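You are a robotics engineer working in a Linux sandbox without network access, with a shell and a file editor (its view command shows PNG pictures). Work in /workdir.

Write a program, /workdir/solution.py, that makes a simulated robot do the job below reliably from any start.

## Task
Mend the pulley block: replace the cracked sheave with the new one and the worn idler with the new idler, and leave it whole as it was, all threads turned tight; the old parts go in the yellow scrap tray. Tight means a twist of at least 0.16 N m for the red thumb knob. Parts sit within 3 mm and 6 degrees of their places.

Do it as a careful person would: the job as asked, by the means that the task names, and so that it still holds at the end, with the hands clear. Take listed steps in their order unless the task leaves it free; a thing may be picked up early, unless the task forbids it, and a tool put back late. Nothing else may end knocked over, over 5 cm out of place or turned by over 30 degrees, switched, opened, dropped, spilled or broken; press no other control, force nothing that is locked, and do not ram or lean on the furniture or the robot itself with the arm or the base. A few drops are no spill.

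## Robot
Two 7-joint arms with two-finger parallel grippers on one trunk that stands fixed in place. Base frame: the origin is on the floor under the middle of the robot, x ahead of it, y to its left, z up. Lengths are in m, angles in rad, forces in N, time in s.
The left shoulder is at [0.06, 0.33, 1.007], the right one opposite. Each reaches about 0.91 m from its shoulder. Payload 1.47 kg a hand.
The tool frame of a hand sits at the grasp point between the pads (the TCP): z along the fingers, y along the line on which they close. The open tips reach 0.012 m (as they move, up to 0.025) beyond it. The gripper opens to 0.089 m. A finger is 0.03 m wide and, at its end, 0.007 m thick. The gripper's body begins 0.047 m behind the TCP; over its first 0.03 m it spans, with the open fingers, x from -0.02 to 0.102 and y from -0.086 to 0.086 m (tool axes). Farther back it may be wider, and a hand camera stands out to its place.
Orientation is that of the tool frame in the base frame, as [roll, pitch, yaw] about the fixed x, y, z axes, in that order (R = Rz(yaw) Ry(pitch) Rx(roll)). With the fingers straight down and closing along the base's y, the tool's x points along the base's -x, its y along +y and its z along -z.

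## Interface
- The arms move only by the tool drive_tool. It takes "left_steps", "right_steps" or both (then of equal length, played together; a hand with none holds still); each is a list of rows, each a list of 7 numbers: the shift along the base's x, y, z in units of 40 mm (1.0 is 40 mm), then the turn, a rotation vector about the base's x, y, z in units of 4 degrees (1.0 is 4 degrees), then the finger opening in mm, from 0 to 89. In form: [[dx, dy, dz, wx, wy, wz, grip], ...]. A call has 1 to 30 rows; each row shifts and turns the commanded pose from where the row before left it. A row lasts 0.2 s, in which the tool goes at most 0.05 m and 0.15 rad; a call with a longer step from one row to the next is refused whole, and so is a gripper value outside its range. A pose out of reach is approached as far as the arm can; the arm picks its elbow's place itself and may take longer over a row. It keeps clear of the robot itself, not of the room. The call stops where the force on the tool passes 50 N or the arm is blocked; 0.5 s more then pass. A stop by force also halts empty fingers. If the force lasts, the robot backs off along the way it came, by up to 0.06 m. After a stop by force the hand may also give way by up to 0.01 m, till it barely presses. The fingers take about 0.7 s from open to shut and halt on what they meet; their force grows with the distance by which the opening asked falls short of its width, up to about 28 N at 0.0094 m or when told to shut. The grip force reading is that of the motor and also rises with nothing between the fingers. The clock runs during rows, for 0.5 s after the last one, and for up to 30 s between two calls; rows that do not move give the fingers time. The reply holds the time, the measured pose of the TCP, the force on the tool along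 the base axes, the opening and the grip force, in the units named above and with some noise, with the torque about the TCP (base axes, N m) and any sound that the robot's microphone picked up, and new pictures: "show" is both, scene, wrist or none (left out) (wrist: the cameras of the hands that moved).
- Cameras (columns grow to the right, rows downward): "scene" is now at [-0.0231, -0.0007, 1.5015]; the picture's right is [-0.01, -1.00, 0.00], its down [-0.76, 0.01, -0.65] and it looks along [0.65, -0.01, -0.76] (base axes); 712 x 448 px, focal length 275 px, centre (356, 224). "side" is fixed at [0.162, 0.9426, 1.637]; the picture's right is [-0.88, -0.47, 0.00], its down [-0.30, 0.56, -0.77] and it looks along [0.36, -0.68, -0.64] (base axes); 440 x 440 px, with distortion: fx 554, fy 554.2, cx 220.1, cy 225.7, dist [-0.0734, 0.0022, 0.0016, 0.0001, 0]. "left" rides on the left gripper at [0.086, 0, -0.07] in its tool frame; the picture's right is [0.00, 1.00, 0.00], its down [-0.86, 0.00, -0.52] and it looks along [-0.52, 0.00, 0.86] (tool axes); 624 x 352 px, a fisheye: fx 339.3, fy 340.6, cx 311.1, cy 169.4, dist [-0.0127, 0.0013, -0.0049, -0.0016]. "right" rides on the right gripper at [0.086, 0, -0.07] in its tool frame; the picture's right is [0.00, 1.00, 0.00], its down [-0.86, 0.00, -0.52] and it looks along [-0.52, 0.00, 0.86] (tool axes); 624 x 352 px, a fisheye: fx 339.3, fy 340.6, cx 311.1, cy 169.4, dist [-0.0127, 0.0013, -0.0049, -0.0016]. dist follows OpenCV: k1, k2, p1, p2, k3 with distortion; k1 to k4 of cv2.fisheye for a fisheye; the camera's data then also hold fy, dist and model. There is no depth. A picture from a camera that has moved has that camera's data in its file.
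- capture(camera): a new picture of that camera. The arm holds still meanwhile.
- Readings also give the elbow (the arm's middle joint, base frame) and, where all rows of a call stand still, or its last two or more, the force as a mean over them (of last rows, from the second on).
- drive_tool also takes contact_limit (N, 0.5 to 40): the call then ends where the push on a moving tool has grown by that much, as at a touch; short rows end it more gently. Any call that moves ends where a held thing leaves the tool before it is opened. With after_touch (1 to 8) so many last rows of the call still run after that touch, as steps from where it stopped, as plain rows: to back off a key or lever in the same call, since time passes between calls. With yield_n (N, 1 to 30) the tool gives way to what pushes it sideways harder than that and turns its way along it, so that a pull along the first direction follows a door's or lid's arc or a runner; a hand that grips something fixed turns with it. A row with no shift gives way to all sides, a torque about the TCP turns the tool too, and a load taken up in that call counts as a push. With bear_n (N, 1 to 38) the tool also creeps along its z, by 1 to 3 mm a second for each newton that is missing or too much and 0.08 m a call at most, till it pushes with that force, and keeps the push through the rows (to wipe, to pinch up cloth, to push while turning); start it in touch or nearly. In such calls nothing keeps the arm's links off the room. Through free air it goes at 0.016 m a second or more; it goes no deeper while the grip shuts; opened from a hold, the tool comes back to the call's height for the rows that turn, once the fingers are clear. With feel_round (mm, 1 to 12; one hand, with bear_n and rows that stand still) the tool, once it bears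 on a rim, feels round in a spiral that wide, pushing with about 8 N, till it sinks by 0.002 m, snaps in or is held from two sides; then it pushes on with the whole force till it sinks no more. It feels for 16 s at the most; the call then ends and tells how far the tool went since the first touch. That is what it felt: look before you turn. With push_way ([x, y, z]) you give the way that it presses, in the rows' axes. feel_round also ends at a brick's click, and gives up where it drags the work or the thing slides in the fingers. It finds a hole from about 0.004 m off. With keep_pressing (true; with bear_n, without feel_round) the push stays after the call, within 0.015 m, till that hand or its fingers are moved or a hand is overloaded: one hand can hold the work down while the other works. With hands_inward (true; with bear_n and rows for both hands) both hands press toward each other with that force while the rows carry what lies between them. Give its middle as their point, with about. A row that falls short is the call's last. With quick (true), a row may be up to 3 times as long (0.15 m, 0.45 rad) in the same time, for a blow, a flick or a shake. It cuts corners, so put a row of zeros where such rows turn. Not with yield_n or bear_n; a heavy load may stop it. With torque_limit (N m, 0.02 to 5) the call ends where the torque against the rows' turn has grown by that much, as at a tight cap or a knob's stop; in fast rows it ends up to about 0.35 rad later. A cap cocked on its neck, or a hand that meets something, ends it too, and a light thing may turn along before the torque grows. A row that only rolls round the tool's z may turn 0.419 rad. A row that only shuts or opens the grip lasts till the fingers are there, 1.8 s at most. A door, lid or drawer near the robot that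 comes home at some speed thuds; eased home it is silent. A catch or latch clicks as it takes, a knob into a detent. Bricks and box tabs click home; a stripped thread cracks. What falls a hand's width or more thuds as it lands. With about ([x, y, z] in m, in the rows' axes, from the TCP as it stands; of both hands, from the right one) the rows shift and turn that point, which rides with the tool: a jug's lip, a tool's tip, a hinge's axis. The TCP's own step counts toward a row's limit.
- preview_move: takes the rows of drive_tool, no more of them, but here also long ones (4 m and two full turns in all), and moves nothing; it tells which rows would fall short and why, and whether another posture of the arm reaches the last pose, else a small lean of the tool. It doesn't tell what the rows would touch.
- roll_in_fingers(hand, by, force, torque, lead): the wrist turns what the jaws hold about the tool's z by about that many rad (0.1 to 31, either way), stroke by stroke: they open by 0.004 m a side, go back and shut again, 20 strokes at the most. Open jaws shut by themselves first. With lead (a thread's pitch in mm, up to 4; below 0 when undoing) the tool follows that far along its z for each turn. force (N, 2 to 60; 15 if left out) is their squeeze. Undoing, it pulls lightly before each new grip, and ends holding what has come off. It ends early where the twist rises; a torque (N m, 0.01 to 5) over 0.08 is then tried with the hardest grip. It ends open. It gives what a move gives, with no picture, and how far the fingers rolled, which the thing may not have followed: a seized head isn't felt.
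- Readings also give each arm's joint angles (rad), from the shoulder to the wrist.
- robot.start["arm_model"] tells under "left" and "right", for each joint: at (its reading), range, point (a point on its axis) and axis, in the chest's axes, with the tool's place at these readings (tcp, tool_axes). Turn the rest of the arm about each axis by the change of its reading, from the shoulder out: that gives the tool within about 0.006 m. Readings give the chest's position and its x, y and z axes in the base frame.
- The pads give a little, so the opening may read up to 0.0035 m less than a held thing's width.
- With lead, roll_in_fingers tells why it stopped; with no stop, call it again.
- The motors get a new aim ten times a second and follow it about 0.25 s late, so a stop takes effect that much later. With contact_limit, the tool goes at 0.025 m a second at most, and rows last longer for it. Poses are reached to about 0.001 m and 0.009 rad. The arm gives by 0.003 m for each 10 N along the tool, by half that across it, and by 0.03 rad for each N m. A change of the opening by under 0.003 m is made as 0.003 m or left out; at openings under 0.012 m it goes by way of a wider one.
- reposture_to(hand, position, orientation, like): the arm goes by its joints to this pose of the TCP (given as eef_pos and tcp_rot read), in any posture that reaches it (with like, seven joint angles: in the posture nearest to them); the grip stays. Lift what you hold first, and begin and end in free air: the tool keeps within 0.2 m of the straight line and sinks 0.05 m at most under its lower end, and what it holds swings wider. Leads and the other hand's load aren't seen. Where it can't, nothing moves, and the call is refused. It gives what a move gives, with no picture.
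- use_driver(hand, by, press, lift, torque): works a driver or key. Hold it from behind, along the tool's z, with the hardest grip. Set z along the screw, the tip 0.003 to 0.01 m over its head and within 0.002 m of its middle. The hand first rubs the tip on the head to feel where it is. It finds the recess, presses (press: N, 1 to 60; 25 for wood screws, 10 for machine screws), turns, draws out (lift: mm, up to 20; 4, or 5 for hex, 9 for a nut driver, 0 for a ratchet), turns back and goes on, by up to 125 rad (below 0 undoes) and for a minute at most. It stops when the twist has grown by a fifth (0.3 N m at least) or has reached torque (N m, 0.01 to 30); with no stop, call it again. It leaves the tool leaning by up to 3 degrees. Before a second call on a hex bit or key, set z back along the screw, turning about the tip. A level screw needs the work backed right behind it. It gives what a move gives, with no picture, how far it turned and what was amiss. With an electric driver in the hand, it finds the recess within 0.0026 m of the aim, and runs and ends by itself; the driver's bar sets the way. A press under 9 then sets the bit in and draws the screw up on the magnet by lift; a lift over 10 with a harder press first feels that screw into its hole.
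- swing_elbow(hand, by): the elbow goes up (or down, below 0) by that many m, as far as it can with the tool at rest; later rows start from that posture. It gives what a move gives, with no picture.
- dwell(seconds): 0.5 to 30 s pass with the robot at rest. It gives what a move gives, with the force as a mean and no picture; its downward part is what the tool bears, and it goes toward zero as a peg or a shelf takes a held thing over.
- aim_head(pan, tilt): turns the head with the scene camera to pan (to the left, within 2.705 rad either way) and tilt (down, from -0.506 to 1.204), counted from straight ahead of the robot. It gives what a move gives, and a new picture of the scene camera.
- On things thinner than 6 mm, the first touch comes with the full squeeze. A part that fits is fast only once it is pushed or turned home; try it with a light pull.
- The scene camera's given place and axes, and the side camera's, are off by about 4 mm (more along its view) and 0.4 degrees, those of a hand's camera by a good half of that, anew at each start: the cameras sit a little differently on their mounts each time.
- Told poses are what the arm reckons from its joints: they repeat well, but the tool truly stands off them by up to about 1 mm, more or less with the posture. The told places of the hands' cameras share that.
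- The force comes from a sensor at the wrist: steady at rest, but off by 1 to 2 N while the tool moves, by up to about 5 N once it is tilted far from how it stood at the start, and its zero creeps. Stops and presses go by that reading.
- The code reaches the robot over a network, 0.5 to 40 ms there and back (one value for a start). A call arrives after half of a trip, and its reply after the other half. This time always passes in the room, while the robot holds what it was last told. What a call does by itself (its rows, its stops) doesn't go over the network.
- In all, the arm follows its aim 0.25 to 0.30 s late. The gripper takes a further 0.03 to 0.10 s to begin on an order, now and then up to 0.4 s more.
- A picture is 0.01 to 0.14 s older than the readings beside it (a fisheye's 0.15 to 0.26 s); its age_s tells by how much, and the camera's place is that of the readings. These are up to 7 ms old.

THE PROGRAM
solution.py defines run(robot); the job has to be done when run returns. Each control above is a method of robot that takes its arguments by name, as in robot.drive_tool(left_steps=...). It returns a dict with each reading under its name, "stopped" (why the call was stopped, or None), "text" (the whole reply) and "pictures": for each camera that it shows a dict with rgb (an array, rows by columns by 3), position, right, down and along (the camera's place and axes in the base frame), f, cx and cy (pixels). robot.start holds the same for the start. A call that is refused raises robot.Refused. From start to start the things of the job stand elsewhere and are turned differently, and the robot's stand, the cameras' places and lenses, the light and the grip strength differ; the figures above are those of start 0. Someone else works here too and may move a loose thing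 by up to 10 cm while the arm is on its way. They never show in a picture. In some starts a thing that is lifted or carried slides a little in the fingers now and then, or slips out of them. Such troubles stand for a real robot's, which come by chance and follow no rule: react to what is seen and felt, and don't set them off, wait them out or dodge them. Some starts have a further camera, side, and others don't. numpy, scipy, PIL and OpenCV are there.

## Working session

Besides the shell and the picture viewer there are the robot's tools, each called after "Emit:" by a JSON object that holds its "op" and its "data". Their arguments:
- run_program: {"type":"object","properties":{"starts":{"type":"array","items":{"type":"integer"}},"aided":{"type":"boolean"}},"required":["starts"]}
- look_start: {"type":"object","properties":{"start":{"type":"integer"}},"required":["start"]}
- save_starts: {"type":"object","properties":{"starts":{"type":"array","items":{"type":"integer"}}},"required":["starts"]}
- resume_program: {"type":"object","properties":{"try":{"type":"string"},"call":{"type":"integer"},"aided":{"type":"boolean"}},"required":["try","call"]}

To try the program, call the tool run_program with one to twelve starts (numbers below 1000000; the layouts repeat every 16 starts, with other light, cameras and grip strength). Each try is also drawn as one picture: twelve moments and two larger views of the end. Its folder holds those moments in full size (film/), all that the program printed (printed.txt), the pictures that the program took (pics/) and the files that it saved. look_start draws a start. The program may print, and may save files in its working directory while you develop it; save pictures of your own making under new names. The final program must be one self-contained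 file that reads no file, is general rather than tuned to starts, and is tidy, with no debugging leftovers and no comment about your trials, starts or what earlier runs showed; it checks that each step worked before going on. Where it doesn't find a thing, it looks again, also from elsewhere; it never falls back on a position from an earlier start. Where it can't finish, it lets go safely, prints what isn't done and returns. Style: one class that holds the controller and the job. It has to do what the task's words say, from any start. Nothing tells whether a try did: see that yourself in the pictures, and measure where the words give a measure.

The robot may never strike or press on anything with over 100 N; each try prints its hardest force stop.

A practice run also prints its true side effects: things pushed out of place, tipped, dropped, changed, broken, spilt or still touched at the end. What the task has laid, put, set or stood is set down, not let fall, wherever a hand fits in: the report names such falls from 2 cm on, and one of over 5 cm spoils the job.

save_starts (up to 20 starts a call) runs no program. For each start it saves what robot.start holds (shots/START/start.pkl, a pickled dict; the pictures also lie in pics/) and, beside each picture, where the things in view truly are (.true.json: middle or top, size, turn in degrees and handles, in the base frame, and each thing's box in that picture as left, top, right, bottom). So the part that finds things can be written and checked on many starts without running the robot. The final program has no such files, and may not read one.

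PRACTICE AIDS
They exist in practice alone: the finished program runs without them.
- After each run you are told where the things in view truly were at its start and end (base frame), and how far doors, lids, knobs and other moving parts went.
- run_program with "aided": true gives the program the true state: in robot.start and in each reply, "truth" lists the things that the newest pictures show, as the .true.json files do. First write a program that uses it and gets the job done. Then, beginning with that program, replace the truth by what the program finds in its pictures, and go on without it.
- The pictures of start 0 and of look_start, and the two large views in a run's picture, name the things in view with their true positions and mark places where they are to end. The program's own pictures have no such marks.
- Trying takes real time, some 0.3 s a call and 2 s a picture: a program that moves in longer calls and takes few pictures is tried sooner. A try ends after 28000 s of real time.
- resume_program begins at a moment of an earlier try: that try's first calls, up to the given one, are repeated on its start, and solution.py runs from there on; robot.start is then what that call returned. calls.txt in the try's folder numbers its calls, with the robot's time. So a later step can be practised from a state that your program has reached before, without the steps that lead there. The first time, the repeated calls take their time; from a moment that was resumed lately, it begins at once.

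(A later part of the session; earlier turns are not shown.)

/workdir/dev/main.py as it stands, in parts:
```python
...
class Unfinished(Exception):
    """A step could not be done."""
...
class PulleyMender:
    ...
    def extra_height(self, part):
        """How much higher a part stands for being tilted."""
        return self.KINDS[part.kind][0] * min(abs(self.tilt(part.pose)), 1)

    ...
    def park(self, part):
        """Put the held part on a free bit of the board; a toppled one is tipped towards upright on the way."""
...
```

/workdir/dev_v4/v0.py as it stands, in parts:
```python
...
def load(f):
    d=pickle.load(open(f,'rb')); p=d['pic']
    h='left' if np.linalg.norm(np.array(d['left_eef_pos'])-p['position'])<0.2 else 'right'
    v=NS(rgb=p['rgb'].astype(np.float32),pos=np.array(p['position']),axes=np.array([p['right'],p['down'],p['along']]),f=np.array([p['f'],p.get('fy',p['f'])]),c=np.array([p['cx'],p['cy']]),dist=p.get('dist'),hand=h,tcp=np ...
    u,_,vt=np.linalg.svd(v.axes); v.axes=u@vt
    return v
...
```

View /workdir/runs/030_start106/film.png

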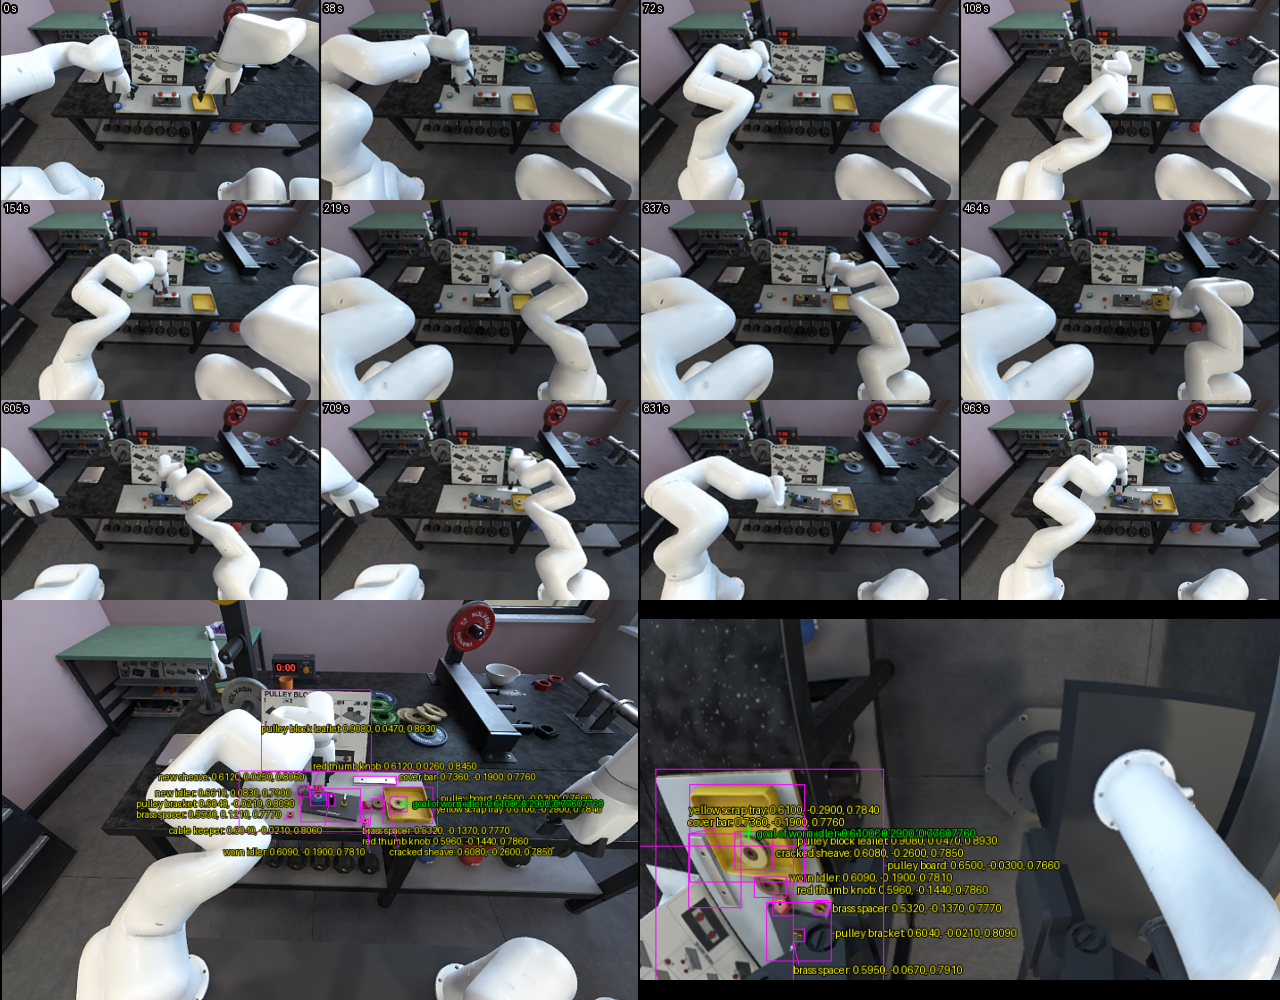

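```bash
cd /workdir; python3 - <<'E'
import pickle,sys,numpy as np
sys.path.insert(0,'.')
from solution import *
d=pickle.load(open('runs/028_start106/snap_0551.pkl','rb'))
m=PulleyMender.__new__(PulleyMender); m.__dict__.update(d['state']); m.readings=d
tried=[]
def carry(pose,yaw): tried.append((pose[:2].round(3),round(np.degrees(yaw)))); return None
def set_down(pose,yaw,where,trusting):
    if len(tried)<3: raise Unfinished('joint end')
    return True
m.carry,m.set_down,m.follow_parts=carry,set_down,lambda v,but:False
m.park(m.held.part); print(tried)
d=pickle.load(open('runs/028_start103/snap_0338.pkl','rb'))
m=PulleyMender.__new__(PulleyMender); m.__dict__.update(d['state']); m.readings=d
print('extra way down for the tilted spacer',m.extra_height(m.held.part))
E
cmp solution.py dev/main.py && echo clean; awk 'length>120' solution.py | wc -l; grep -n '#' solution.py | grep -v -- '-----'; grep -n -E 'open\(|truth|pickle|print\(' solution.py
```

```text
[(array([0.617, 0.131]), 160), (array([0.732, 0.17 ]), 170), (array([0.558, 0.271]), 170)]
extra way down for the tilted spacer 0.01
clean
0
25:    # Half length along x, half length along y (equal for round things), height, colour.
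41:    # Middle and spread of the hue in degrees, least and most saturation.
50:    # The turn after which a thing that is not round looks the same again.
52:    # Heights over the board at which the parts sit in the whole block.
65:    # How far a hand camera may be off: place, turn, focal length, centre, distortion.
1295:                # Where the arm cannot bend to a spot, the next one has to be well away from it.
1481:                print(f'A knob is tight at {twist:.2f} N m.')
1523:        print(f'The {part.kind} has slipped out of the fingers.')
1589:            print('The pulley block is mended.')
1592:            print(f'Stopped: {reason}. Not done: {", ".join(left)}.')
```

Emit:
{"op": "run_program", "data": {"starts": [80,81,82,83,84,85,86,87,88,89,90,91]}}

```text
start 80: the program ran to its end; ended at 774 s after 503 calls; force stops 0; side effects: none; picture: runs/031_start80/film.png
truly, at the start (base frame, m): new sheave middle [0.63, 0.38, 0.781], turned -170.0 degrees; new idler middle [0.683, 0.277, 0.781], turned 21.0 degrees; cable keeper middle [0.62, 0.07, 0.806], turned -90.0 degrees; cover bar middle [0.62, 0.07, 0.83], turned -90.0 degrees; red thumb knob middle [0.62, 0.117, 0.845], turned -90.0 degrees; red thumb knob middle [0.62, 0.023, 0.845], turned -90.0 degrees; cracked sheave middle [0.62, 0.117, 0.806], turned -90.0 degrees; worn idler middle [0.62, 0.023, 0.806], turned -90.0 degrees; scrap top [0.61, -0.19, 0.776], turned -90.0 degrees; yellow scrap tray middle [0.61, -0.19, 0.784], turned -90.0 degrees; pulley bracket middle [0.62, 0.07, 0.809], turned -90.0 degrees; pulley board middle [0.65, 0.07, 0.766], turned -90.0 degrees
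truly, at the end (base frame, m): new sheave middle [0.619, 0.117, 0.806], turned -30.0 degrees; new idler middle [0.619, 0.022, 0.806], turned -128.0 degrees; cable keeper middle [0.619, 0.07, 0.806], turned -90.0 degrees; cover bar middle [0.62, 0.07, 0.83], turned -90.0 degrees; red thumb knob middle [0.62, 0.117, 0.845], turned -38.0 degrees; red thumb knob middle [0.619, 0.023, 0.845], turned -152.0 degrees; cracked sheave middle [0.611, -0.16, 0.785], turned -69.0 degrees; worn idler middle [0.61, -0.221, 0.785], turned -90.0 degrees; scrap top [0.61, -0.19, 0.776], turned -90.0 degrees
truly, parts that move: check scale tare button slides from 0 (shut) to 2 (open) mm: -0 at the start, -0 to -0 on the way, -0 at the end
A knob is tight at 0.28 N m.
A knob is tight at 0.30 N m.
The pulley block is mended.

start 81: the program ran to its end; ended at 793 s after 533 calls; force stops 0; side effects: none; picture: runs/031_start81/film.png
truly, at the start (base frame, m): new sheave middle [0.549, 0.248, 0.781], turned -125.0 degrees; new idler middle [0.437, 0.234, 0.781], turned 47.0 degrees; cable keeper middle [0.52, 0.07, 0.806], turned -90.0 degrees; cover bar middle [0.52, 0.07, 0.83], turned -90.0 degrees; red thumb knob middle [0.52, 0.117, 0.845], turned -90.0 degrees; red thumb knob middle [0.52, 0.023, 0.845], turned -90.0 degrees; cracked sheave middle [0.52, 0.117, 0.806], turned -90.0 degrees; worn idler middle [0.52, 0.023, 0.806], turned -90.0 degrees; scrap top [0.51, -0.19, 0.776], turned -90.0 degrees; yellow scrap tray middle [0.51, -0.19, 0.784], turned -90.0 degrees; pulley bracket middle [0.52, 0.07, 0.809], turned -90.0 degrees; pulley board middle [0.55, 0.07, 0.766], turned -90.0 degrees
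truly, at the end (base frame, m): new sheave middle [0.52, 0.117, 0.806], turned -5.0 degrees; new idler middle [0.519, 0.022, 0.806], turned -92.0 degrees; cable keeper middle [0.52, 0.07, 0.806], turned -90.0 degrees; cover bar middle [0.52, 0.069, 0.83], turned -90.0 degrees; red thumb knob middle [0.52, 0.117, 0.845], turned -72.0 degrees; red thumb knob middle [0.519, 0.023, 0.845], turned 156.0 degrees; cracked sheave middle [0.511, -0.16, 0.785], turned -71.0 degrees; worn idler middle [0.511, -0.221, 0.785], turned -90.0 degrees; scrap top [0.51, -0.19, 0.776], turned -90.0 degrees; yellow scrap tray middle [0.51, -0.19, 0.784], turned -90.0 degrees
A knob is tight at 0.26 N m.
A knob is tight at 0.29 N m.
The pulley block is mended.

start 82: the program ran to its end; ended at 771 s after 535 calls; force stops 0; side effects: none; picture: runs/031_start82/film.png
truly, at the start (base frame, m): new sheave middle [0.545, 0.147, 0.781], turned 99.0 degrees; new idler middle [0.564, 0.289, 0.781], turned -132.0 degrees; cable keeper middle [0.62, -0.03, 0.806], turned -90.0 degrees; cover bar middle [0.62, -0.03, 0.83], turned -90.0 degrees; red thumb knob middle [0.62, 0.017, 0.845], turned -90.0 degrees; red thumb knob middle [0.62, -0.077, 0.845], turned -90.0 degrees; cracked sheave middle [0.62, 0.017, 0.806], turned -90.0 degrees; worn idler middle [0.62, -0.077, 0.806], turned -90.0 degrees; scrap top [0.61, -0.29, 0.776], turned -90.0 degrees; pulley bracket middle [0.62, -0.03, 0.809], turned -90.0 degrees; pulley board middle [0.65, -0.03, 0.766], turned -90.0 degrees; yellow scrap tray middle [0.61, -0.29, 0.784], turned -90.0 degrees
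truly, at the end (base frame, m): new sheave middle [0.62, 0.017, 0.806], turned 89.0 degrees; new idler middle [0.62, -0.077, 0.806], turned 48.0 degrees; cable keeper middle [0.62, -0.03, 0.806], turned -90.0 degrees; cover bar middle [0.621, -0.03, 0.83], turned -90.0 degrees; red thumb knob middle [0.62, 0.017, 0.845], turned 140.0 degrees; red thumb knob middle [0.62, -0.077, 0.845], turned -60.0 degrees; cracked sheave middle [0.608, -0.259, 0.785], turned -70.0 degrees; worn idler middle [0.61, -0.32, 0.785], turned -90.0 degrees; scrap top [0.61, -0.29, 0.776], turned -90.0 degrees
truly, parts that move: check scale tare button slides from 0 (shut) to 2 (open) mm: -0 at the start, -0 to -0 on the way, -0 at the end
A knob is tight at 0.30 N m.
A knob is tight at 0.28 N m.
The pulley block is mended.

start 83: the program ran to its end; ended at 816 s after 566 calls; force stops 0; side effects: none; picture: runs/031_start83/film.png
truly, at the start (base frame, m): new sheave middle [0.721, 0.175, 0.781], turned 103.0 degrees; new idler middle [0.722, 0.067, 0.781], turned 113.0 degrees; cable keeper middle [0.67, -0.08, 0.806], turned -90.0 degrees; cover bar middle [0.67, -0.08, 0.83], turned -90.0 degrees; red thumb knob middle [0.67, -0.033, 0.845], turned -90.0 degrees; red thumb knob middle [0.67, -0.127, 0.845], turned -90.0 degrees; cracked sheave middle [0.67, -0.033, 0.806], turned -90.0 degrees; worn idler middle [0.67, -0.127, 0.806], turned -90.0 degrees; scrap top [0.66, -0.34, 0.776], turned -90.0 degrees; yellow scrap tray middle [0.66, -0.34, 0.784], turned -90.0 degrees; pulley bracket middle [0.67, -0.08, 0.809], turned -90.0 degrees; pulley board middle [0.7, -0.08, 0.766], turned -90.0 degrees
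truly, at the end (base frame, m): brass spacer middle [0.67, -0.032, 0.82], turned 49.0 degrees; new sheave middle [0.67, -0.032, 0.806], turned 123.0 degrees; brass spacer middle [0.67, -0.127, 0.791], turned -90.0 degrees; brass spacer middle [0.67, -0.126, 0.82], turned 87.0 degrees; new idler middle [0.67, -0.126, 0.806], turned 75.0 degrees; cable keeper middle [0.669, -0.08, 0.806], turned -90.0 degrees; cover bar middle [0.67, -0.08, 0.83], turned -90.0 degrees; red thumb knob middle [0.67, -0.033, 0.845], turned 122.0 degrees; red thumb knob middle [0.67, -0.127, 0.845], turned 44.0 degrees; cracked sheave middle [0.662, -0.31, 0.785], turned -70.0 degrees; worn idler middle [0.661, -0.372, 0.785], turned -89.0 degrees; scrap top [0.66, -0.34, 0.776], turned -90.0 degrees
truly, parts that move: check scale tare button slides from 0 (shut) to 2 (open) mm: -0 at the start, -0 to -0 on the way, -0 at the end
A knob is tight at 0.26 N m.
A knob is tight at 0.29 N m.
The pulley block is mended.

start 84: the program ran to its end; ended at 1055 s after 663 calls; force stops 0; side effects: none; picture: runs/031_start84/film.png
truly, at the start (base frame, m): new sheave middle [0.549, 0.074, 0.781], turned -45.0 degrees; new idler middle [0.526, 0.218, 0.781], turned -156.0 degrees; cable keeper middle [0.62, -0.08, 0.806], turned -90.0 degrees; cover bar middle [0.62, -0.08, 0.83], turned -90.0 degrees; red thumb knob middle [0.62, -0.033, 0.845], turned -90.0 degrees; red thumb knob middle [0.62, -0.127, 0.845], turned -90.0 degrees; cracked sheave middle [0.62, -0.033, 0.806], turned -90.0 degrees; worn idler middle [0.62, -0.127, 0.806], turned -90.0 degrees; scrap top [0.61, -0.34, 0.776], turned -90.0 degrees; yellow scrap tray middle [0.61, -0.34,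 0.784], turned -90.0 degrees; pulley bracket middle [0.62, -0.08, 0.809], turned -90.0 degrees; pulley board middle [0.65, -0.08, 0.766], turned -90.0 degrees
truly, at the end (base frame, m): new sheave middle [0.621, -0.033, 0.806], turned -35.0 degrees; new idler middle [0.621, -0.127, 0.806], turned 73.0 degrees; cable keeper middle [0.621, -0.08, 0.806], turned -90.0 degrees; cover bar middle [0.62, -0.079, 0.83], turned -90.0 degrees; red thumb knob middle [0.62, -0.033, 0.845], turned 104.0 degrees; red thumb knob middle [0.62, -0.127, 0.845], turned -166.0 degrees; cracked sheave middle [0.6, -0.31, 0.785], turned -70.0 degrees; worn idler middle [0.599, -0.371, 0.785], turned -90.0 degrees; scrap top [0.61, -0.34, 0.776], turned -90.0 degrees; yellow scrap tray middle [0.61, -0.34, 0.784], turned -90.0 degrees
A knob is tight at 0.27 N m.
A knob is tight at 0.28 N m.
The pulley block is mended.

start 85: the program ran to its end; ended at 772 s after 517 calls; force stops 0; side effects: none; picture: runs/031_start85/film.png
truly, at the start (base frame, m): new sheave middle [0.622, 0.129, 0.781], turned -143.0 degrees; new idler middle [0.561, 0.26, 0.781], turned -108.0 degrees; cable keeper middle [0.62, -0.03, 0.806], turned -90.0 degrees; cover bar middle [0.62, -0.03, 0.83], turned -90.0 degrees; red thumb knob middle [0.62, 0.017, 0.845], turned -90.0 degrees; red thumb knob middle [0.62, -0.077, 0.845], turned -90.0 degrees; cracked sheave middle [0.62, 0.017, 0.806], turned -90.0 degrees; worn idler middle [0.62, -0.077, 0.806], turned -90.0 degrees; scrap top [0.61, -0.29, 0.776], turned -90.0 degrees; yellow scrap tray middle [0.61, -0.29, 0.784], turned -90.0 degrees; pulley bracket middle [0.62, -0.03, 0.809], turned -90.0 degrees; pulley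 board middle [0.65, -0.03, 0.766], turned -90.0 degrees
truly, at the end (base frame, m): new sheave middle [0.62, 0.017, 0.806], turned -163.0 degrees; new idler middle [0.62, -0.077, 0.806], turned 72.0 degrees; cable keeper middle [0.62, -0.03, 0.806], turned -90.0 degrees; cover bar middle [0.621, -0.029, 0.83], turned -90.0 degrees; red thumb knob middle [0.62, 0.017, 0.845], turned 105.0 degrees; red thumb knob middle [0.62, -0.077, 0.845], turned -23.0 degrees; cracked sheave middle [0.607, -0.26, 0.785], turned -69.0 degrees; worn idler middle [0.61, -0.321, 0.785], turned -90.0 degrees; scrap top [0.61, -0.29, 0.776], turned -90.0 degrees
A knob is tight at 0.27 N m.
A knob is tight at 0.27 N m.
The pulley block is mended.

start 86: the program ran to its end; ended at 1262 s after 719 calls; force stops 0; side effects: none; picture: runs/031_start86/film.png
truly, at the start (base frame, m): new sheave middle [0.628, 0.481, 0.778], turned 136.0 degrees; new idler middle [0.641, 0.297, 0.781], turned 124.0 degrees; cable keeper middle [0.67, 0.12, 0.806], turned -90.0 degrees; cover bar middle [0.67, 0.12, 0.83], turned -90.0 degrees; red thumb knob middle [0.67, 0.167, 0.845], turned -90.0 degrees; red thumb knob middle [0.67, 0.073, 0.845], turned -90.0 degrees; cracked sheave middle [0.67, 0.167, 0.806], turned -90.0 degrees; worn idler middle [0.67, 0.073, 0.806], turned -90.0 degrees; scrap top [0.66, -0.14, 0.776], turned -90.0 degrees; pulley bracket middle [0.67, 0.12, 0.809], turned -90.0 degrees; yellow scrap tray middle [0.66, -0.14, 0.784], turned -90.0 degrees; pulley board middle [0.7, 0.12, 0.766], turned -90.0 degrees
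truly, at the end (base frame, m): brass spacer middle [0.669, 0.166, 0.82], turned 59.0 degrees; new sheave middle [0.669, 0.166, 0.806], turned 106.0 degrees; brass spacer middle [0.667, 0.072, 0.82], turned 123.0 degrees; new idler middle [0.667, 0.072, 0.806], turned -57.0 degrees; cable keeper middle [0.668, 0.12, 0.806], turned -91.0 degrees; cover bar middle [0.821, 0.231, 0.776], turned -100.0 degrees; red thumb knob middle [0.662, 0.381, 0.782], turned 32.0 degrees; red thumb knob middle [0.61, -0.017, 0.782], turned -24.0 degrees; cracked sheave middle [0.628, -0.141, 0.785], turned -51.0 degrees; worn idler middle [0.689, -0.141, 0.785], turned -141.0 degrees; scrap top [0.66, -0.14, 0.776], turned -90.0 degrees
truly, parts that move: check scale tare button slides from 0 (shut) to 2 (open) mm: -0 at the start, -0 to -0 on the way, -0 at the end
Stopped: the bar cannot be gripped. Not done: knob, knob, bar.

start 87: the program ran to its end; ended at 783 s after 529 calls; force stops 0; side effects: none; picture: runs/031_start87/film.png
truly, at the start (base frame, m): new sheave middle [0.609, 0.351, 0.781], turned -168.0 degrees; new idler middle [0.744, 0.37, 0.781], turned 27.0 degrees; cable keeper middle [0.67, 0.12, 0.806], turned -90.0 degrees; cover bar middle [0.67, 0.12, 0.83], turned -90.0 degrees; red thumb knob middle [0.67, 0.167, 0.845], turned -90.0 degrees; red thumb knob middle [0.67, 0.073, 0.845], turned -90.0 degrees; cracked sheave middle [0.67, 0.167, 0.806], turned -90.0 degrees; worn idler middle [0.67, 0.073, 0.806], turned -90.0 degrees; scrap top [0.66, -0.14, 0.776], turned -90.0 degrees; yellow scrap tray middle [0.66, -0.14, 0.784], turned -90.0 degrees; pulley bracket middle [0.67, 0.12, 0.809], turned -90.0 degrees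; pulley board middle [0.7, 0.12, 0.766], turned -90.0 degrees
truly, at the end (base frame, m): new sheave middle [0.67, 0.168, 0.806], turned -77.0 degrees; new idler middle [0.669, 0.073, 0.806], turned -113.0 degrees; cable keeper middle [0.67, 0.121, 0.806], turned -90.0 degrees; cover bar middle [0.67, 0.121, 0.83], turned -90.0 degrees; red thumb knob middle [0.67, 0.168, 0.845], turned 67.0 degrees; red thumb knob middle [0.669, 0.074, 0.845], turned -110.0 degrees; cracked sheave middle [0.629, -0.14, 0.785], turned -50.0 degrees; worn idler middle [0.688, -0.141, 0.785], turned -141.0 degrees; scrap top [0.66, -0.14, 0.776], turned -90.0 degrees
truly, parts that move: check scale tare button slides from 0 (shut) to 2 (open) mm: -0 at the start, -0 to -0 on the way, -0 at the end
The old sheave has slipped out of the fingers.
A knob is tight at 0.29 N m.
A knob is tight at 0.28 N m.
The pulley block is mended.

start 88: the program ran to its end; ended at 781 s after 512 calls; force stops 0; side effects: none; picture: runs/031_start88/film.png
truly, at the start (base frame, m): brass spacer middle [0.67, 0.017, 0.82], turned -90.0 degrees; new sheave middle [0.681, 0.156, 0.781], turned -174.0 degrees; brass spacer middle [0.67, -0.077, 0.791], turned -90.0 degrees; brass spacer middle [0.67, -0.077, 0.82], turned -90.0 degrees; new idler middle [0.573, 0.204, 0.781], turned -40.0 degrees; cable keeper middle [0.67, -0.03, 0.806], turned -90.0 degrees; cover bar middle [0.67, -0.03, 0.83], turned -90.0 degrees; red thumb knob middle [0.67, 0.017, 0.845], turned -90.0 degrees; red thumb knob middle [0.67, -0.077, 0.845], turned -90.0 degrees; cracked sheave middle [0.67, 0.017, 0.806], turned -90.0 degrees; worn idler middle [0.67, -0.077, 0.806], turned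 -90.0 degrees; scrap top [0.66, -0.29, 0.776], turned -90.0 degrees; pulley bracket middle [0.67, -0.03, 0.809], turned -90.0 degrees; pulley board middle [0.7, -0.03, 0.766], turned -90.0 degrees
truly, at the end (base frame, m): brass spacer middle [0.67, 0.017, 0.82], turned 47.0 degrees; new sheave middle [0.669, 0.017, 0.806], turned 176.0 degrees; brass spacer middle [0.67, -0.077, 0.791], turned -90.0 degrees; brass spacer middle [0.67, -0.077, 0.82], turned 80.0 degrees; new idler middle [0.67, -0.077, 0.806], turned 150.0 degrees; cable keeper middle [0.669, -0.03, 0.806], turned -90.0 degrees; cover bar middle [0.67, -0.03, 0.83], turned -90.0 degrees; red thumb knob middle [0.67, 0.017, 0.845], turned 135.0 degrees; red thumb knob middle [0.67, -0.077, 0.845], turned 121.0 degrees; cracked sheave middle [0.661, -0.26, 0.785], turned -70.0 degrees; worn idler middle [0.66, -0.321, 0.785], turned -90.0 degrees; scrap top [0.66, -0.29, 0.776], turned -90.0 degrees
truly, parts that move: check scale tare button slides from 0 (shut) to 2 (open) mm: -0 at the start, -0 to -0 on the way, -0 at the end
A knob is tight at 0.28 N m.
A knob is tight at 0.28 N m.
The pulley block is mended.

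start 89: the program ran to its end; ended at 787 s after 537 calls; force stops 0; side effects: none; picture: runs/031_start89/film.png
truly, at the start (base frame, m): new sheave middle [0.553, 0.36, 0.781], turned -9.0 degrees; brass spacer middle [0.62, -0.027, 0.791], turned -90.0 degrees; brass spacer middle [0.62, -0.027, 0.82], turned -90.0 degrees; new idler middle [0.69, 0.192, 0.781], turned -121.0 degrees; cable keeper middle [0.62, 0.02, 0.806], turned -90.0 degrees; cover bar middle [0.62, 0.02, 0.83], turned -90.0 degrees; red thumb knob middle [0.62, 0.067, 0.845], turned -90.0 degrees; red thumb knob middle [0.62, -0.027, 0.845], turned -90.0 degrees; cracked sheave middle [0.62, 0.067, 0.806], turned -90.0 degrees; worn idler middle [0.62, -0.027, 0.806], turned -90.0 degrees; scrap top [0.61, -0.24, 0.776], turned -90.0 degrees; yellow scrap tray middle [0.61, -0.24, 0.784], turned -90.0 degrees; pulley bracket middle [0.62, 0.02, 0.809], turned -90.0 degrees; pulley board middle [0.65, 0.02, 0.766], turned -90.0 degrees
truly, at the end (base frame, m): new sheave middle [0.62, 0.067, 0.806], turned 121.0 degrees; brass spacer middle [0.62, -0.027, 0.791], turned -90.0 degrees; brass spacer middle [0.62, -0.027, 0.82], turned 89.0 degrees; new idler middle [0.62, -0.027, 0.806], turned 99.0 degrees; cable keeper middle [0.62, 0.02, 0.806], turned -90.0 degrees; cover bar middle [0.62, 0.02, 0.83], turned -90.0 degrees; red thumb knob middle [0.62, 0.067, 0.845], turned -73.0 degrees; red thumb knob middle [0.62, -0.027, 0.845], turned 121.0 degrees; cracked sheave middle [0.607, -0.209, 0.785], turned -70.0 degrees; worn idler middle [0.611, -0.27, 0.785], turned -89.0 degrees; scrap top [0.61, -0.24, 0.776], turned -90.0 degrees
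truly, parts that move: check scale tare button slides from 0 (shut) to 2 (open) mm: -0 at the start, -0 to -0 on the way, -0 at the end
A knob is tight at 0.27 N m.
A knob is tight at 0.26 N m.
The pulley block is mended.

start 90: the program ran to its end; ended at 787 s after 528 calls; force stops 0; side effects: none; picture: runs/031_start90/film.png
truly, at the start (base frame, m): new sheave middle [0.556, 0.311, 0.781], turned -11.0 degrees; new idler middle [0.661, 0.246, 0.781], turned -134.0 degrees; cable keeper middle [0.62, -0.03, 0.806], turned -90.0 degrees; cover bar middle [0.62, -0.03, 0.83], turned -90.0 degrees; red thumb knob middle [0.62, 0.017, 0.845], turned -90.0 degrees; red thumb knob middle [0.62, -0.077, 0.845], turned -90.0 degrees; cracked sheave middle [0.62, 0.017, 0.806], turned -90.0 degrees; worn idler middle [0.62, -0.077, 0.806], turned -90.0 degrees; scrap top [0.61, -0.29, 0.776], turned -90.0 degrees; pulley bracket middle [0.62, -0.03, 0.809], turned -90.0 degrees; pulley board middle [0.65, -0.03, 0.766], turned -90.0 degrees; yellow scrap tray middle [0.61, -0.29, 0.784], turned -90.0 degrees
truly, at the end (base frame, m): new sheave middle [0.62, 0.017, 0.806], turned -31.0 degrees; new idler middle [0.62, -0.077, 0.806], turned 46.0 degrees; cable keeper middle [0.62, -0.03, 0.806], turned -90.0 degrees; cover bar middle [0.62, -0.03, 0.83], turned -90.0 degrees; red thumb knob middle [0.62, 0.017, 0.845], turned 142.0 degrees; red thumb knob middle [0.62, -0.077, 0.845], turned -25.0 degrees; cracked sheave middle [0.608, -0.26, 0.785], turned -69.0 degrees; worn idler middle [0.61, -0.322, 0.785], turned -90.0 degrees; scrap top [0.61, -0.29, 0.776], turned -90.0 degrees
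truly, parts that move: check scale tare button slides from 0 (shut) to 2 (open) mm: -0 at the start, -0 to -0 on the way, -0 at the end
A knob is tight at 0.27 N m.
A knob is tight at 0.26 N m.
The pulley block is mended.

start 91: the program ran to its end; ended at 776 s after 515 calls; force stops 0; side effects: none; picture: runs/031_start91/film.png
truly, at the start (base frame, m): new sheave middle [0.735, 0.287, 0.781], turned -102.0 degrees; new idler middle [0.643, 0.387, 0.781], turned 97.0 degrees; cable keeper middle [0.67, 0.07, 0.806], turned -90.0 degrees; cover bar middle [0.67, 0.07, 0.83], turned -90.0 degrees; red thumb knob middle [0.67, 0.117, 0.845], turned -90.0 degrees; red thumb knob middle [0.67, 0.023, 0.845], turned -90.0 degrees; cracked sheave middle [0.67, 0.117, 0.806], turned -90.0 degrees; worn idler middle [0.67, 0.023, 0.806], turned -90.0 degrees; scrap top [0.66, -0.19, 0.776], turned -90.0 degrees; yellow scrap tray middle [0.66, -0.19, 0.784], turned -90.0 degrees
truly, at the end (base frame, m): new sheave middle [0.669, 0.116, 0.806], turned 28.0 degrees; new idler middle [0.666, 0.023, 0.806], turned -53.0 degrees; cable keeper middle [0.668, 0.07, 0.806], turned -91.0 degrees; cover bar middle [0.668, 0.07, 0.83], turned -91.0 degrees; red thumb knob middle [0.669, 0.117, 0.845], turned 68.0 degrees; red thumb knob middle [0.667, 0.023, 0.845], turned -111.0 degrees; cracked sheave middle [0.66, -0.223, 0.785], turned -82.0 degrees; worn idler middle [0.658, -0.159, 0.785], turned -82.0 degrees; scrap top [0.66, -0.19, 0.776], turned -90.0 degrees
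truly, parts that move: check scale tare button slides from 0 (shut) to 2 (open) mm: -0 at the start, -0 to -0 on the way, -0 at the end
A knob is tight at 0.27 N m.
A knob is tight at 0.28 N m.
The pulley block is mended.
```

View /workdir/runs/031_start86/film.png

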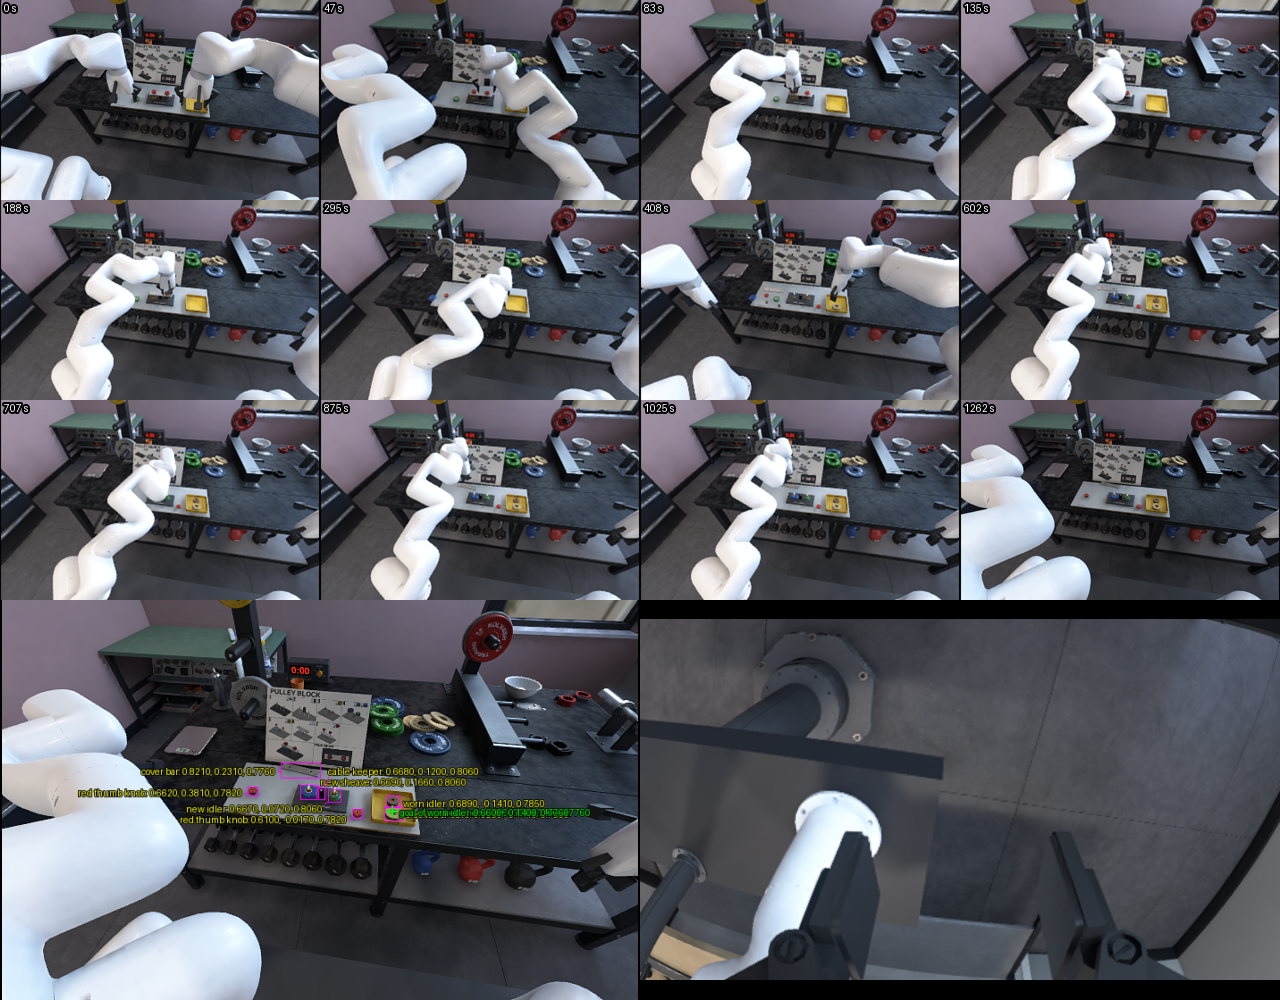

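```bash
cd /workdir; cp solution.py final_031.py; rm -rf dev_v6; mkdir dev_v6; cp dev/p[0-9]_*.py dev_v6/; python3 - <<'E'
import json,glob,numpy as np
for run in ('031_start86','031_start84'):
    caps=[l.split() for l in open(f'runs/{run}/calls.txt') if 'capture' in l or 'aim_head' in l]
    fs=sorted(glob.glob(f'runs/{run}/pics/*.json'))[4:]
    fs=[f for f in sorted(glob.glob(f'runs/{run}/pics/*.json')) if '/000_' not in f and 'true' not in f]
    print(run,len(caps),len(fs))
    out=[]
    for c,f in zip(caps,fs):
        d=json.load(open(f)); p=np.array(d['position']); 
        if 'scene' in f: out.append(f'{f.split("/")[-1][:5]}#{c[0]}t{float(c[1]):.0f}:SCENE'); continue
        out.append(f'{f.split("/")[-1][:5]}#{c[0]}t{float(c[1]):.0f}:{p[0]:.2f},{p[1]:.2f},{p[2]:.2f}')
    print(' '.join(out[28:] if run.endswith('86') else out[:0]))
E
```

```text
031_start86 119 119
299_l#259t394:0.69,-0.16,0.98 309_r#268t411:0.70,0.13,0.98 316_r#275t423:0.76,-0.13,0.99 326_l#284t440:0.63,0.40,0.97 328_l#286t441:0.63,0.40,0.90 332_l#290t446:0.63,0.40,0.86 335_l#293t450:0.60,0.35,0.97 343_l#300t458:0.69,0.42,1.01 346_l#303t461:0.55,0.49,0.97 348_l#305t463:0.55,0.49,0.97 350_l#307t465:0.55,0.49,0.89 354_l#311t469:0.55,0.49,0.86 357_l#314t475:0.66,0.25,0.97 366_l#322t486:0.62,0.38,0.97 368_l#324t488:0.63,0.38,0.90 372_l#328t492:0.62,0.38,0.87 376_l#332t499:0.68,-0.01,0.97 388_l#343t513:0.62,0.28,0.97 390_l#345t515:0.62,0.28,0.89 394_l#349t518:0.62,0.28,0.87 398_l#353t524:0.70,0.25,0.97 411_l#365t537:0.61,0.34,0.97 413_l#367t539:0.61,0.34,0.89 417_l#371t542:0.61,0.34,0.87 421_l#375t548:0.68,-0.01,0.97 429_l#383t558:0.74,0.26,0.97 431_l#385t560:0.74,0.26,0.89 436_l#389t572:0.82,0.33,1.01 439_l#392t578:0.69,0.33,0.97 447_l#400t593:0.82,0.22,1.01 450_l#403t599:0.67,0.20,0.97 459_l#411t614:0.82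,0.21,1.01 462_l#414t620:0.67,0.18,0.97 471_l#422t635:0.81,0.19,1.01 474_l#425t641:0.69,0.28,0.97 482_l#433t655:0.81,0.18,1.01 485_l#436t661:0.67,0.15,0.97 494_l#444t676:0.81,0.16,1.01 497_l#447t682:0.68,0.25,0.97 505_l#455t697:0.81,0.20,1.01 508_l#458t702:0.68,0.26,0.97 517_l#466t717:0.82,0.21,1.01 520_l#469t724:0.68,0.28,0.97 528_l#477t740:0.81,0.18,1.01 532_l#480t746:0.68,0.26,0.97 540_l#488t762:0.81,0.21,1.01 543_l#491t768:0.67,0.16,0.97 551_l#499t783:0.82,0.23,1.01 555_l#502t789:0.69,0.30,0.97 563_l#510t804:0.82,0.24,1.01 566_l#513t810:0.69,0.31,0.97 574_l#521t825:0.82,0.26,1.01 578_l#524t831:0.69,0.33,0.97 586_l#532t846:0.82,0.22,1.01 589_l#535t852:0.67,0.20,0.97 597_l#543t866:0.82,0.26,1.01 600_l#546t872:0.67,0.21,0.97 609_l#554t887:0.82,0.22,1.01 612_l#557t893:0.69,0.31,0.97 620_l#565t908:0.82,0.26,1.01 623_l#568t915:0.68,0.21,0.97 632_l#576t930:0.82,0.22,1.01 635_l#579t936:0.69,0.31,0.97 643_l#587t952:0.82,0.26,1.01 646_l#590t958:0.68,0.21,0.97 655_l#598t973:0.82,0.22,1.01 658_l#601t979:0.69,0.31,0.97 666_l#609t995:0.82,0.21,1.01 669_l#612t1001:0.69,0.29,0.97 677_l#620t1016:0.82,0.24,1.01 680_l#623t1023:0.69,0.31,0.97 689_l#631t1038:0.82,0.20,1.01 692_l#634t1044:0.69,0.29,0.97 700_l#642t1060:0.82,0.24,1.01 703_l#645t1073:0.75,0.34,1.01 706_l#648t1079:0.80,0.17,0.97 714_l#655t1093:0.81,0.21,1.01 717_l#658t1105:0.74,0.30,1.01 720_l#661t1111:0.79,0.16,0.97 727_l#668t1125:0.82,0.24,1.01 730_l#671t1137:0.75,0.34,1.01 734_l#674t1144:0.79,0.17,0.97 741_l#681t1158:0.81,0.21,1.01 744_l#684t1170:0.74,0.30,1.01 747_l#687t1177:0.79,0.16,0.97 754_l#694t1191:0.82,0.24,1.01 758_l#697t1204:0.75,0.34,1.01 761_l#700t1211:0.79,0.17,0.97 768_l#707t1225:0.81,0.21,1.01 771_l#710t1238:0.74,0.30,1.01 774_l#713t1244:0.79,0.16,0.97
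031_start84 85 85
```

```bash
cd /workdir; python3 - <<'E'
import cv2,glob,numpy as np
ims=[]
for n in (411,421,429,431,436,439,447,450,459):
    f=glob.glob(f'runs/031_start86/pics/{n}_*.png')[0]; im=cv2.imread(f); cv2.putText(im,str(n),(5,25),0,0.9,(0,255,255),2); ims.append(im)
cv2.imwrite('pics/m.png',np.vstack([np.hstack(ims[i:i+3]) for i in (0,3,6)]))
E
sed -n 383,402p runs/031_start86/calls.txt | tr '\n' ';'
```

```text
383 558.5 s capture;384 560.3 s drive_tool;385 560.3 s capture;386 569.2 s drive_tool;387 570.7 s drive_tool;388 572.2 s drive_tool;389 572.2 s capture;390 576.4 s drive_tool;391 578.1 s drive_tool;392 578.1 s capture;393 580.8 s drive_tool;394 582.5 s drive_tool;395 587.2 s drive_tool;396 589.3 s drive_tool;397 590.0 s drive_tool;398 591.5 s drive_tool;399 593.2 s drive_tool;400 593.2 s capture;401 597.6 s drive_tool;402 599.2 s drive_tool;
```

View /workdir/pics/m.png

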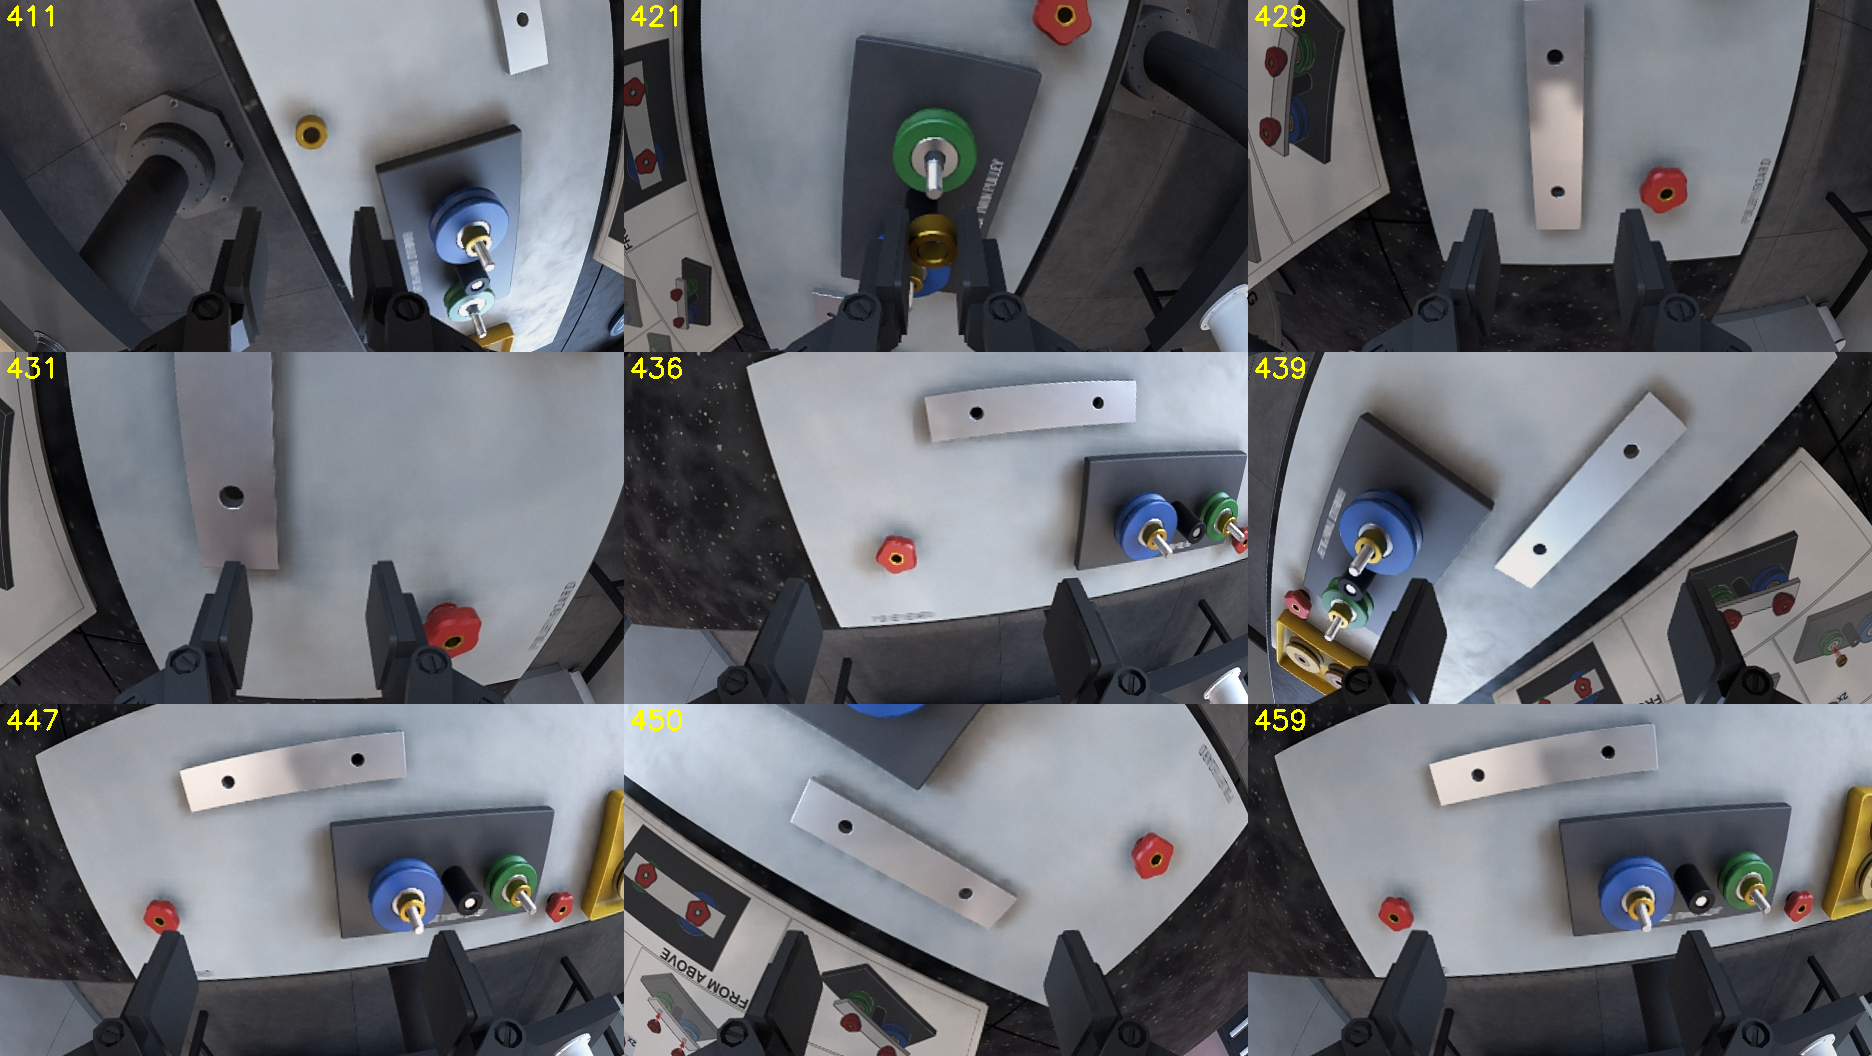

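```bash
cd /workdir; python3 - <<'E'
import json,glob,numpy as np
run='031_start84'
caps=[l.split() for l in open(f'runs/{run}/calls.txt') if 'capture' in l or 'aim_head' in l]
fs=[f for f in sorted(glob.glob(f'runs/{run}/pics/*.json')) if '/000_' not in f and 'true' not in f]
out=[]
for c,f in zip(caps,fs):
    d=json.load(open(f)); p=np.array(d['position']); 
    if 'scene' in f: out.append(f'{f.split("/")[-1][:5]}#{c[0]}t{float(c[1]):.0f}:SCENE'); continue
    out.append(f'{f.split("/")[-1][:5]}#{c[0]}t{float(c[1]):.0f}:{p[0]:.2f},{p[1]:.2f},{p[2]:.2f}')
print(' '.join(out[14:]))
E
cat dev/run.sh; cat dev/t9.py | head -50; nproc
```

```text
065_l#55t67:0.47,0.28,0.97 070_r#59t76:0.56,-0.09,0.97 152_r#126t180:0.56,0.12,0.97 161_r#134t192:0.56,-0.19,0.97 231_r#197t293:0.66,-0.26,0.97 239_r#204t304:0.62,0.00,0.97 248_r#212t313:0.73,-0.08,0.97 256_r#220t324:0.70,-0.07,0.97 259_r#223t327:0.66,0.04,0.97 267_r#230t337:0.72,-0.16,0.97 275_r#237t346:0.66,-0.05,0.97 282_r#244t356:0.69,-0.21,0.97 290_r#251t366:0.69,-0.33,1.01 292_r#253t368:0.66,0.04,0.97 299_r#260t381:0.62,-0.23,0.97 307_r#267t390:0.64,-0.04,0.97 314_r#274t402:0.61,-0.29,0.97 322_r#281t413:0.59,0.15,0.97 324_r#283t415:0.59,0.15,0.90 328_r#287t420:0.59,0.15,0.87 331_r#290t424:0.65,0.05,0.97 341_r#299t436:0.57,0.28,0.98 343_r#301t438:0.57,0.28,0.91 349_r#307t444:0.56,0.28,0.88 352_r#310t450:0.65,-0.20,0.98 361_r#318t461:0.69,-0.30,0.97 363_r#320t463:0.69,-0.30,0.89 367_r#324t466:0.69,-0.30,0.87 371_r#328t472:0.65,0.05,0.97 383_r#339t486:0.67,-0.28,0.97 385_r#341t487:0.67,-0.28,0.89 389_r#345t491:0.67,-0.28,0.87 392_r#348t495:0.65,-0.21,0.97 400_r#356t505:0.73,-0.25,0.97 403_r#358t506:0.73,-0.25,0.89 407_r#362t519:0.81,-0.16,1.01 410_r#365t525:0.64,-0.04,0.97 422_r#376t554:0.79,-0.11,1.01 425_r#379t560:0.66,-0.17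,0.97 434_r#387t575:0.80,-0.12,1.01 437_r#390t581:0.67,-0.19,0.97 446_r#398t596:0.79,-0.09,1.01 449_r#401t602:0.64,-0.06,0.97 457_r#409t617:0.80,-0.12,1.01 460_r#412t623:0.67,-0.19,0.97 469_r#420t638:0.80,-0.14,1.01 472_r#423t644:0.65,-0.09,0.97 480_r#431t659:0.79,-0.11,1.01 484_r#434t665:0.65,-0.08,0.97 492_r#442t680:0.80,-0.14,1.01 495_r#445t686:0.66,-0.09,0.97 504_r#453t701:0.80,-0.16,1.01 507_r#456t707:0.67,-0.23,0.97 515_r#464t722:0.80,-0.12,1.01 518_r#467t728:0.67,-0.21,0.97 527_r#475t744:0.81,-0.16,1.01 530_r#478t750:0.66,-0.11,0.97 542_l#489t780:0.78,0.06,1.01 545_l#492t787:0.64,0.13,0.97 548_l#495t792:0.75,-0.01,0.99 550_l#497t793:0.75,-0.01,0.91 554_l#501t797:0.75,-0.01,0.89 557_l#504t802:0.62,-0.14,0.99 572_l#518t820:0.66,0.15,0.97 574_l#520t821:0.66,0.15,0.90 578_l#524t825:0.66,0.14,0.87 582_l#528t830:0.56,0.03,0.97 656_r#600t947:0.82,-0.29,0.97 658_r#602t948:0.82,-0.30,0.90 662_r#606t952:0.82,-0.30,0.87 666_r#610t959:0.54,-0.09,0.97
# run.sh script args : run an offline script from /workdir
cd /workdir; python3 dev/"$@"
from off import *
import json,sys
class R:
    Refused=KeyError
    def __init__(s,d): s.start=d
    def capture(s,camera): return s.start
    def aim_head(s,**k): return {}
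for s in map(int,sys.argv[1:]):
    d=pickle.load(open(f'shots/{s}/start.pkl','rb')); m=PulleyMender(R(d)); m.rest=lambda h:None
    t0=time.time()
    try: m.survey()
    except Unfinished as e: print(s,e); continue
    o=[]
    for kinds,goal in ((('knob','bar','spacer'),'board'),(('old sheave','old idler'),'tray'),(('new sheave','new idler','spacer','bar','knob'),'pin')):
        for p in m.named(*kinds):
            t=time.time(); pl=m.plan_pick(p,goal)
            if pl is None: o.append(f'{p.kind} HEMMED'); p.where=goal; continue
            m.busy=pl.hand
            m.held=SimpleNamespace(hand=pl.hand,lean=pl.lean,turn=m.pose_of(p)[5]-pl.yaw,part=p)
            if goal=='board': c,pose,yaw=m.best_delivery(pl.hand,p,pl.lean,m.held.turn,'board'); p.where='loose'
            else: c,pose,yaw=m.best_delivery(pl.hand,p,pl.lean,m.held.turn,goal); p.where=goal; p.done=True
            if pose is None: o.append(f'{p.kind} RELAY'); continue
            p.pose=pose; p.spot=m.own_axes(m.tray.pose,pose)
            if goal=='board':
                g,mg=m.room(p,np.array([complex(*pose[:2])]),pose[5])
                o.append(f'{p.kind[:3]} {pl.hand[0]}{pl.lean or ""} g{g.min()*1e3:.0f} m{mg[0]*1e3:.0f}'+(f' T{np.degrees(pose[5]):.0f}' if p.kind=='bar' else ''))
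            elif pl.cost>3.5 or pl.lean: o.append(f'{p.kind} {pl.hand[0]}{pl.lean or ""} c{pl.cost:.1f}')
    print(s,(m.plate[:2]*1e3).round(),' | '.join(o),'%.0fs'%(time.time()-t0))
2
```

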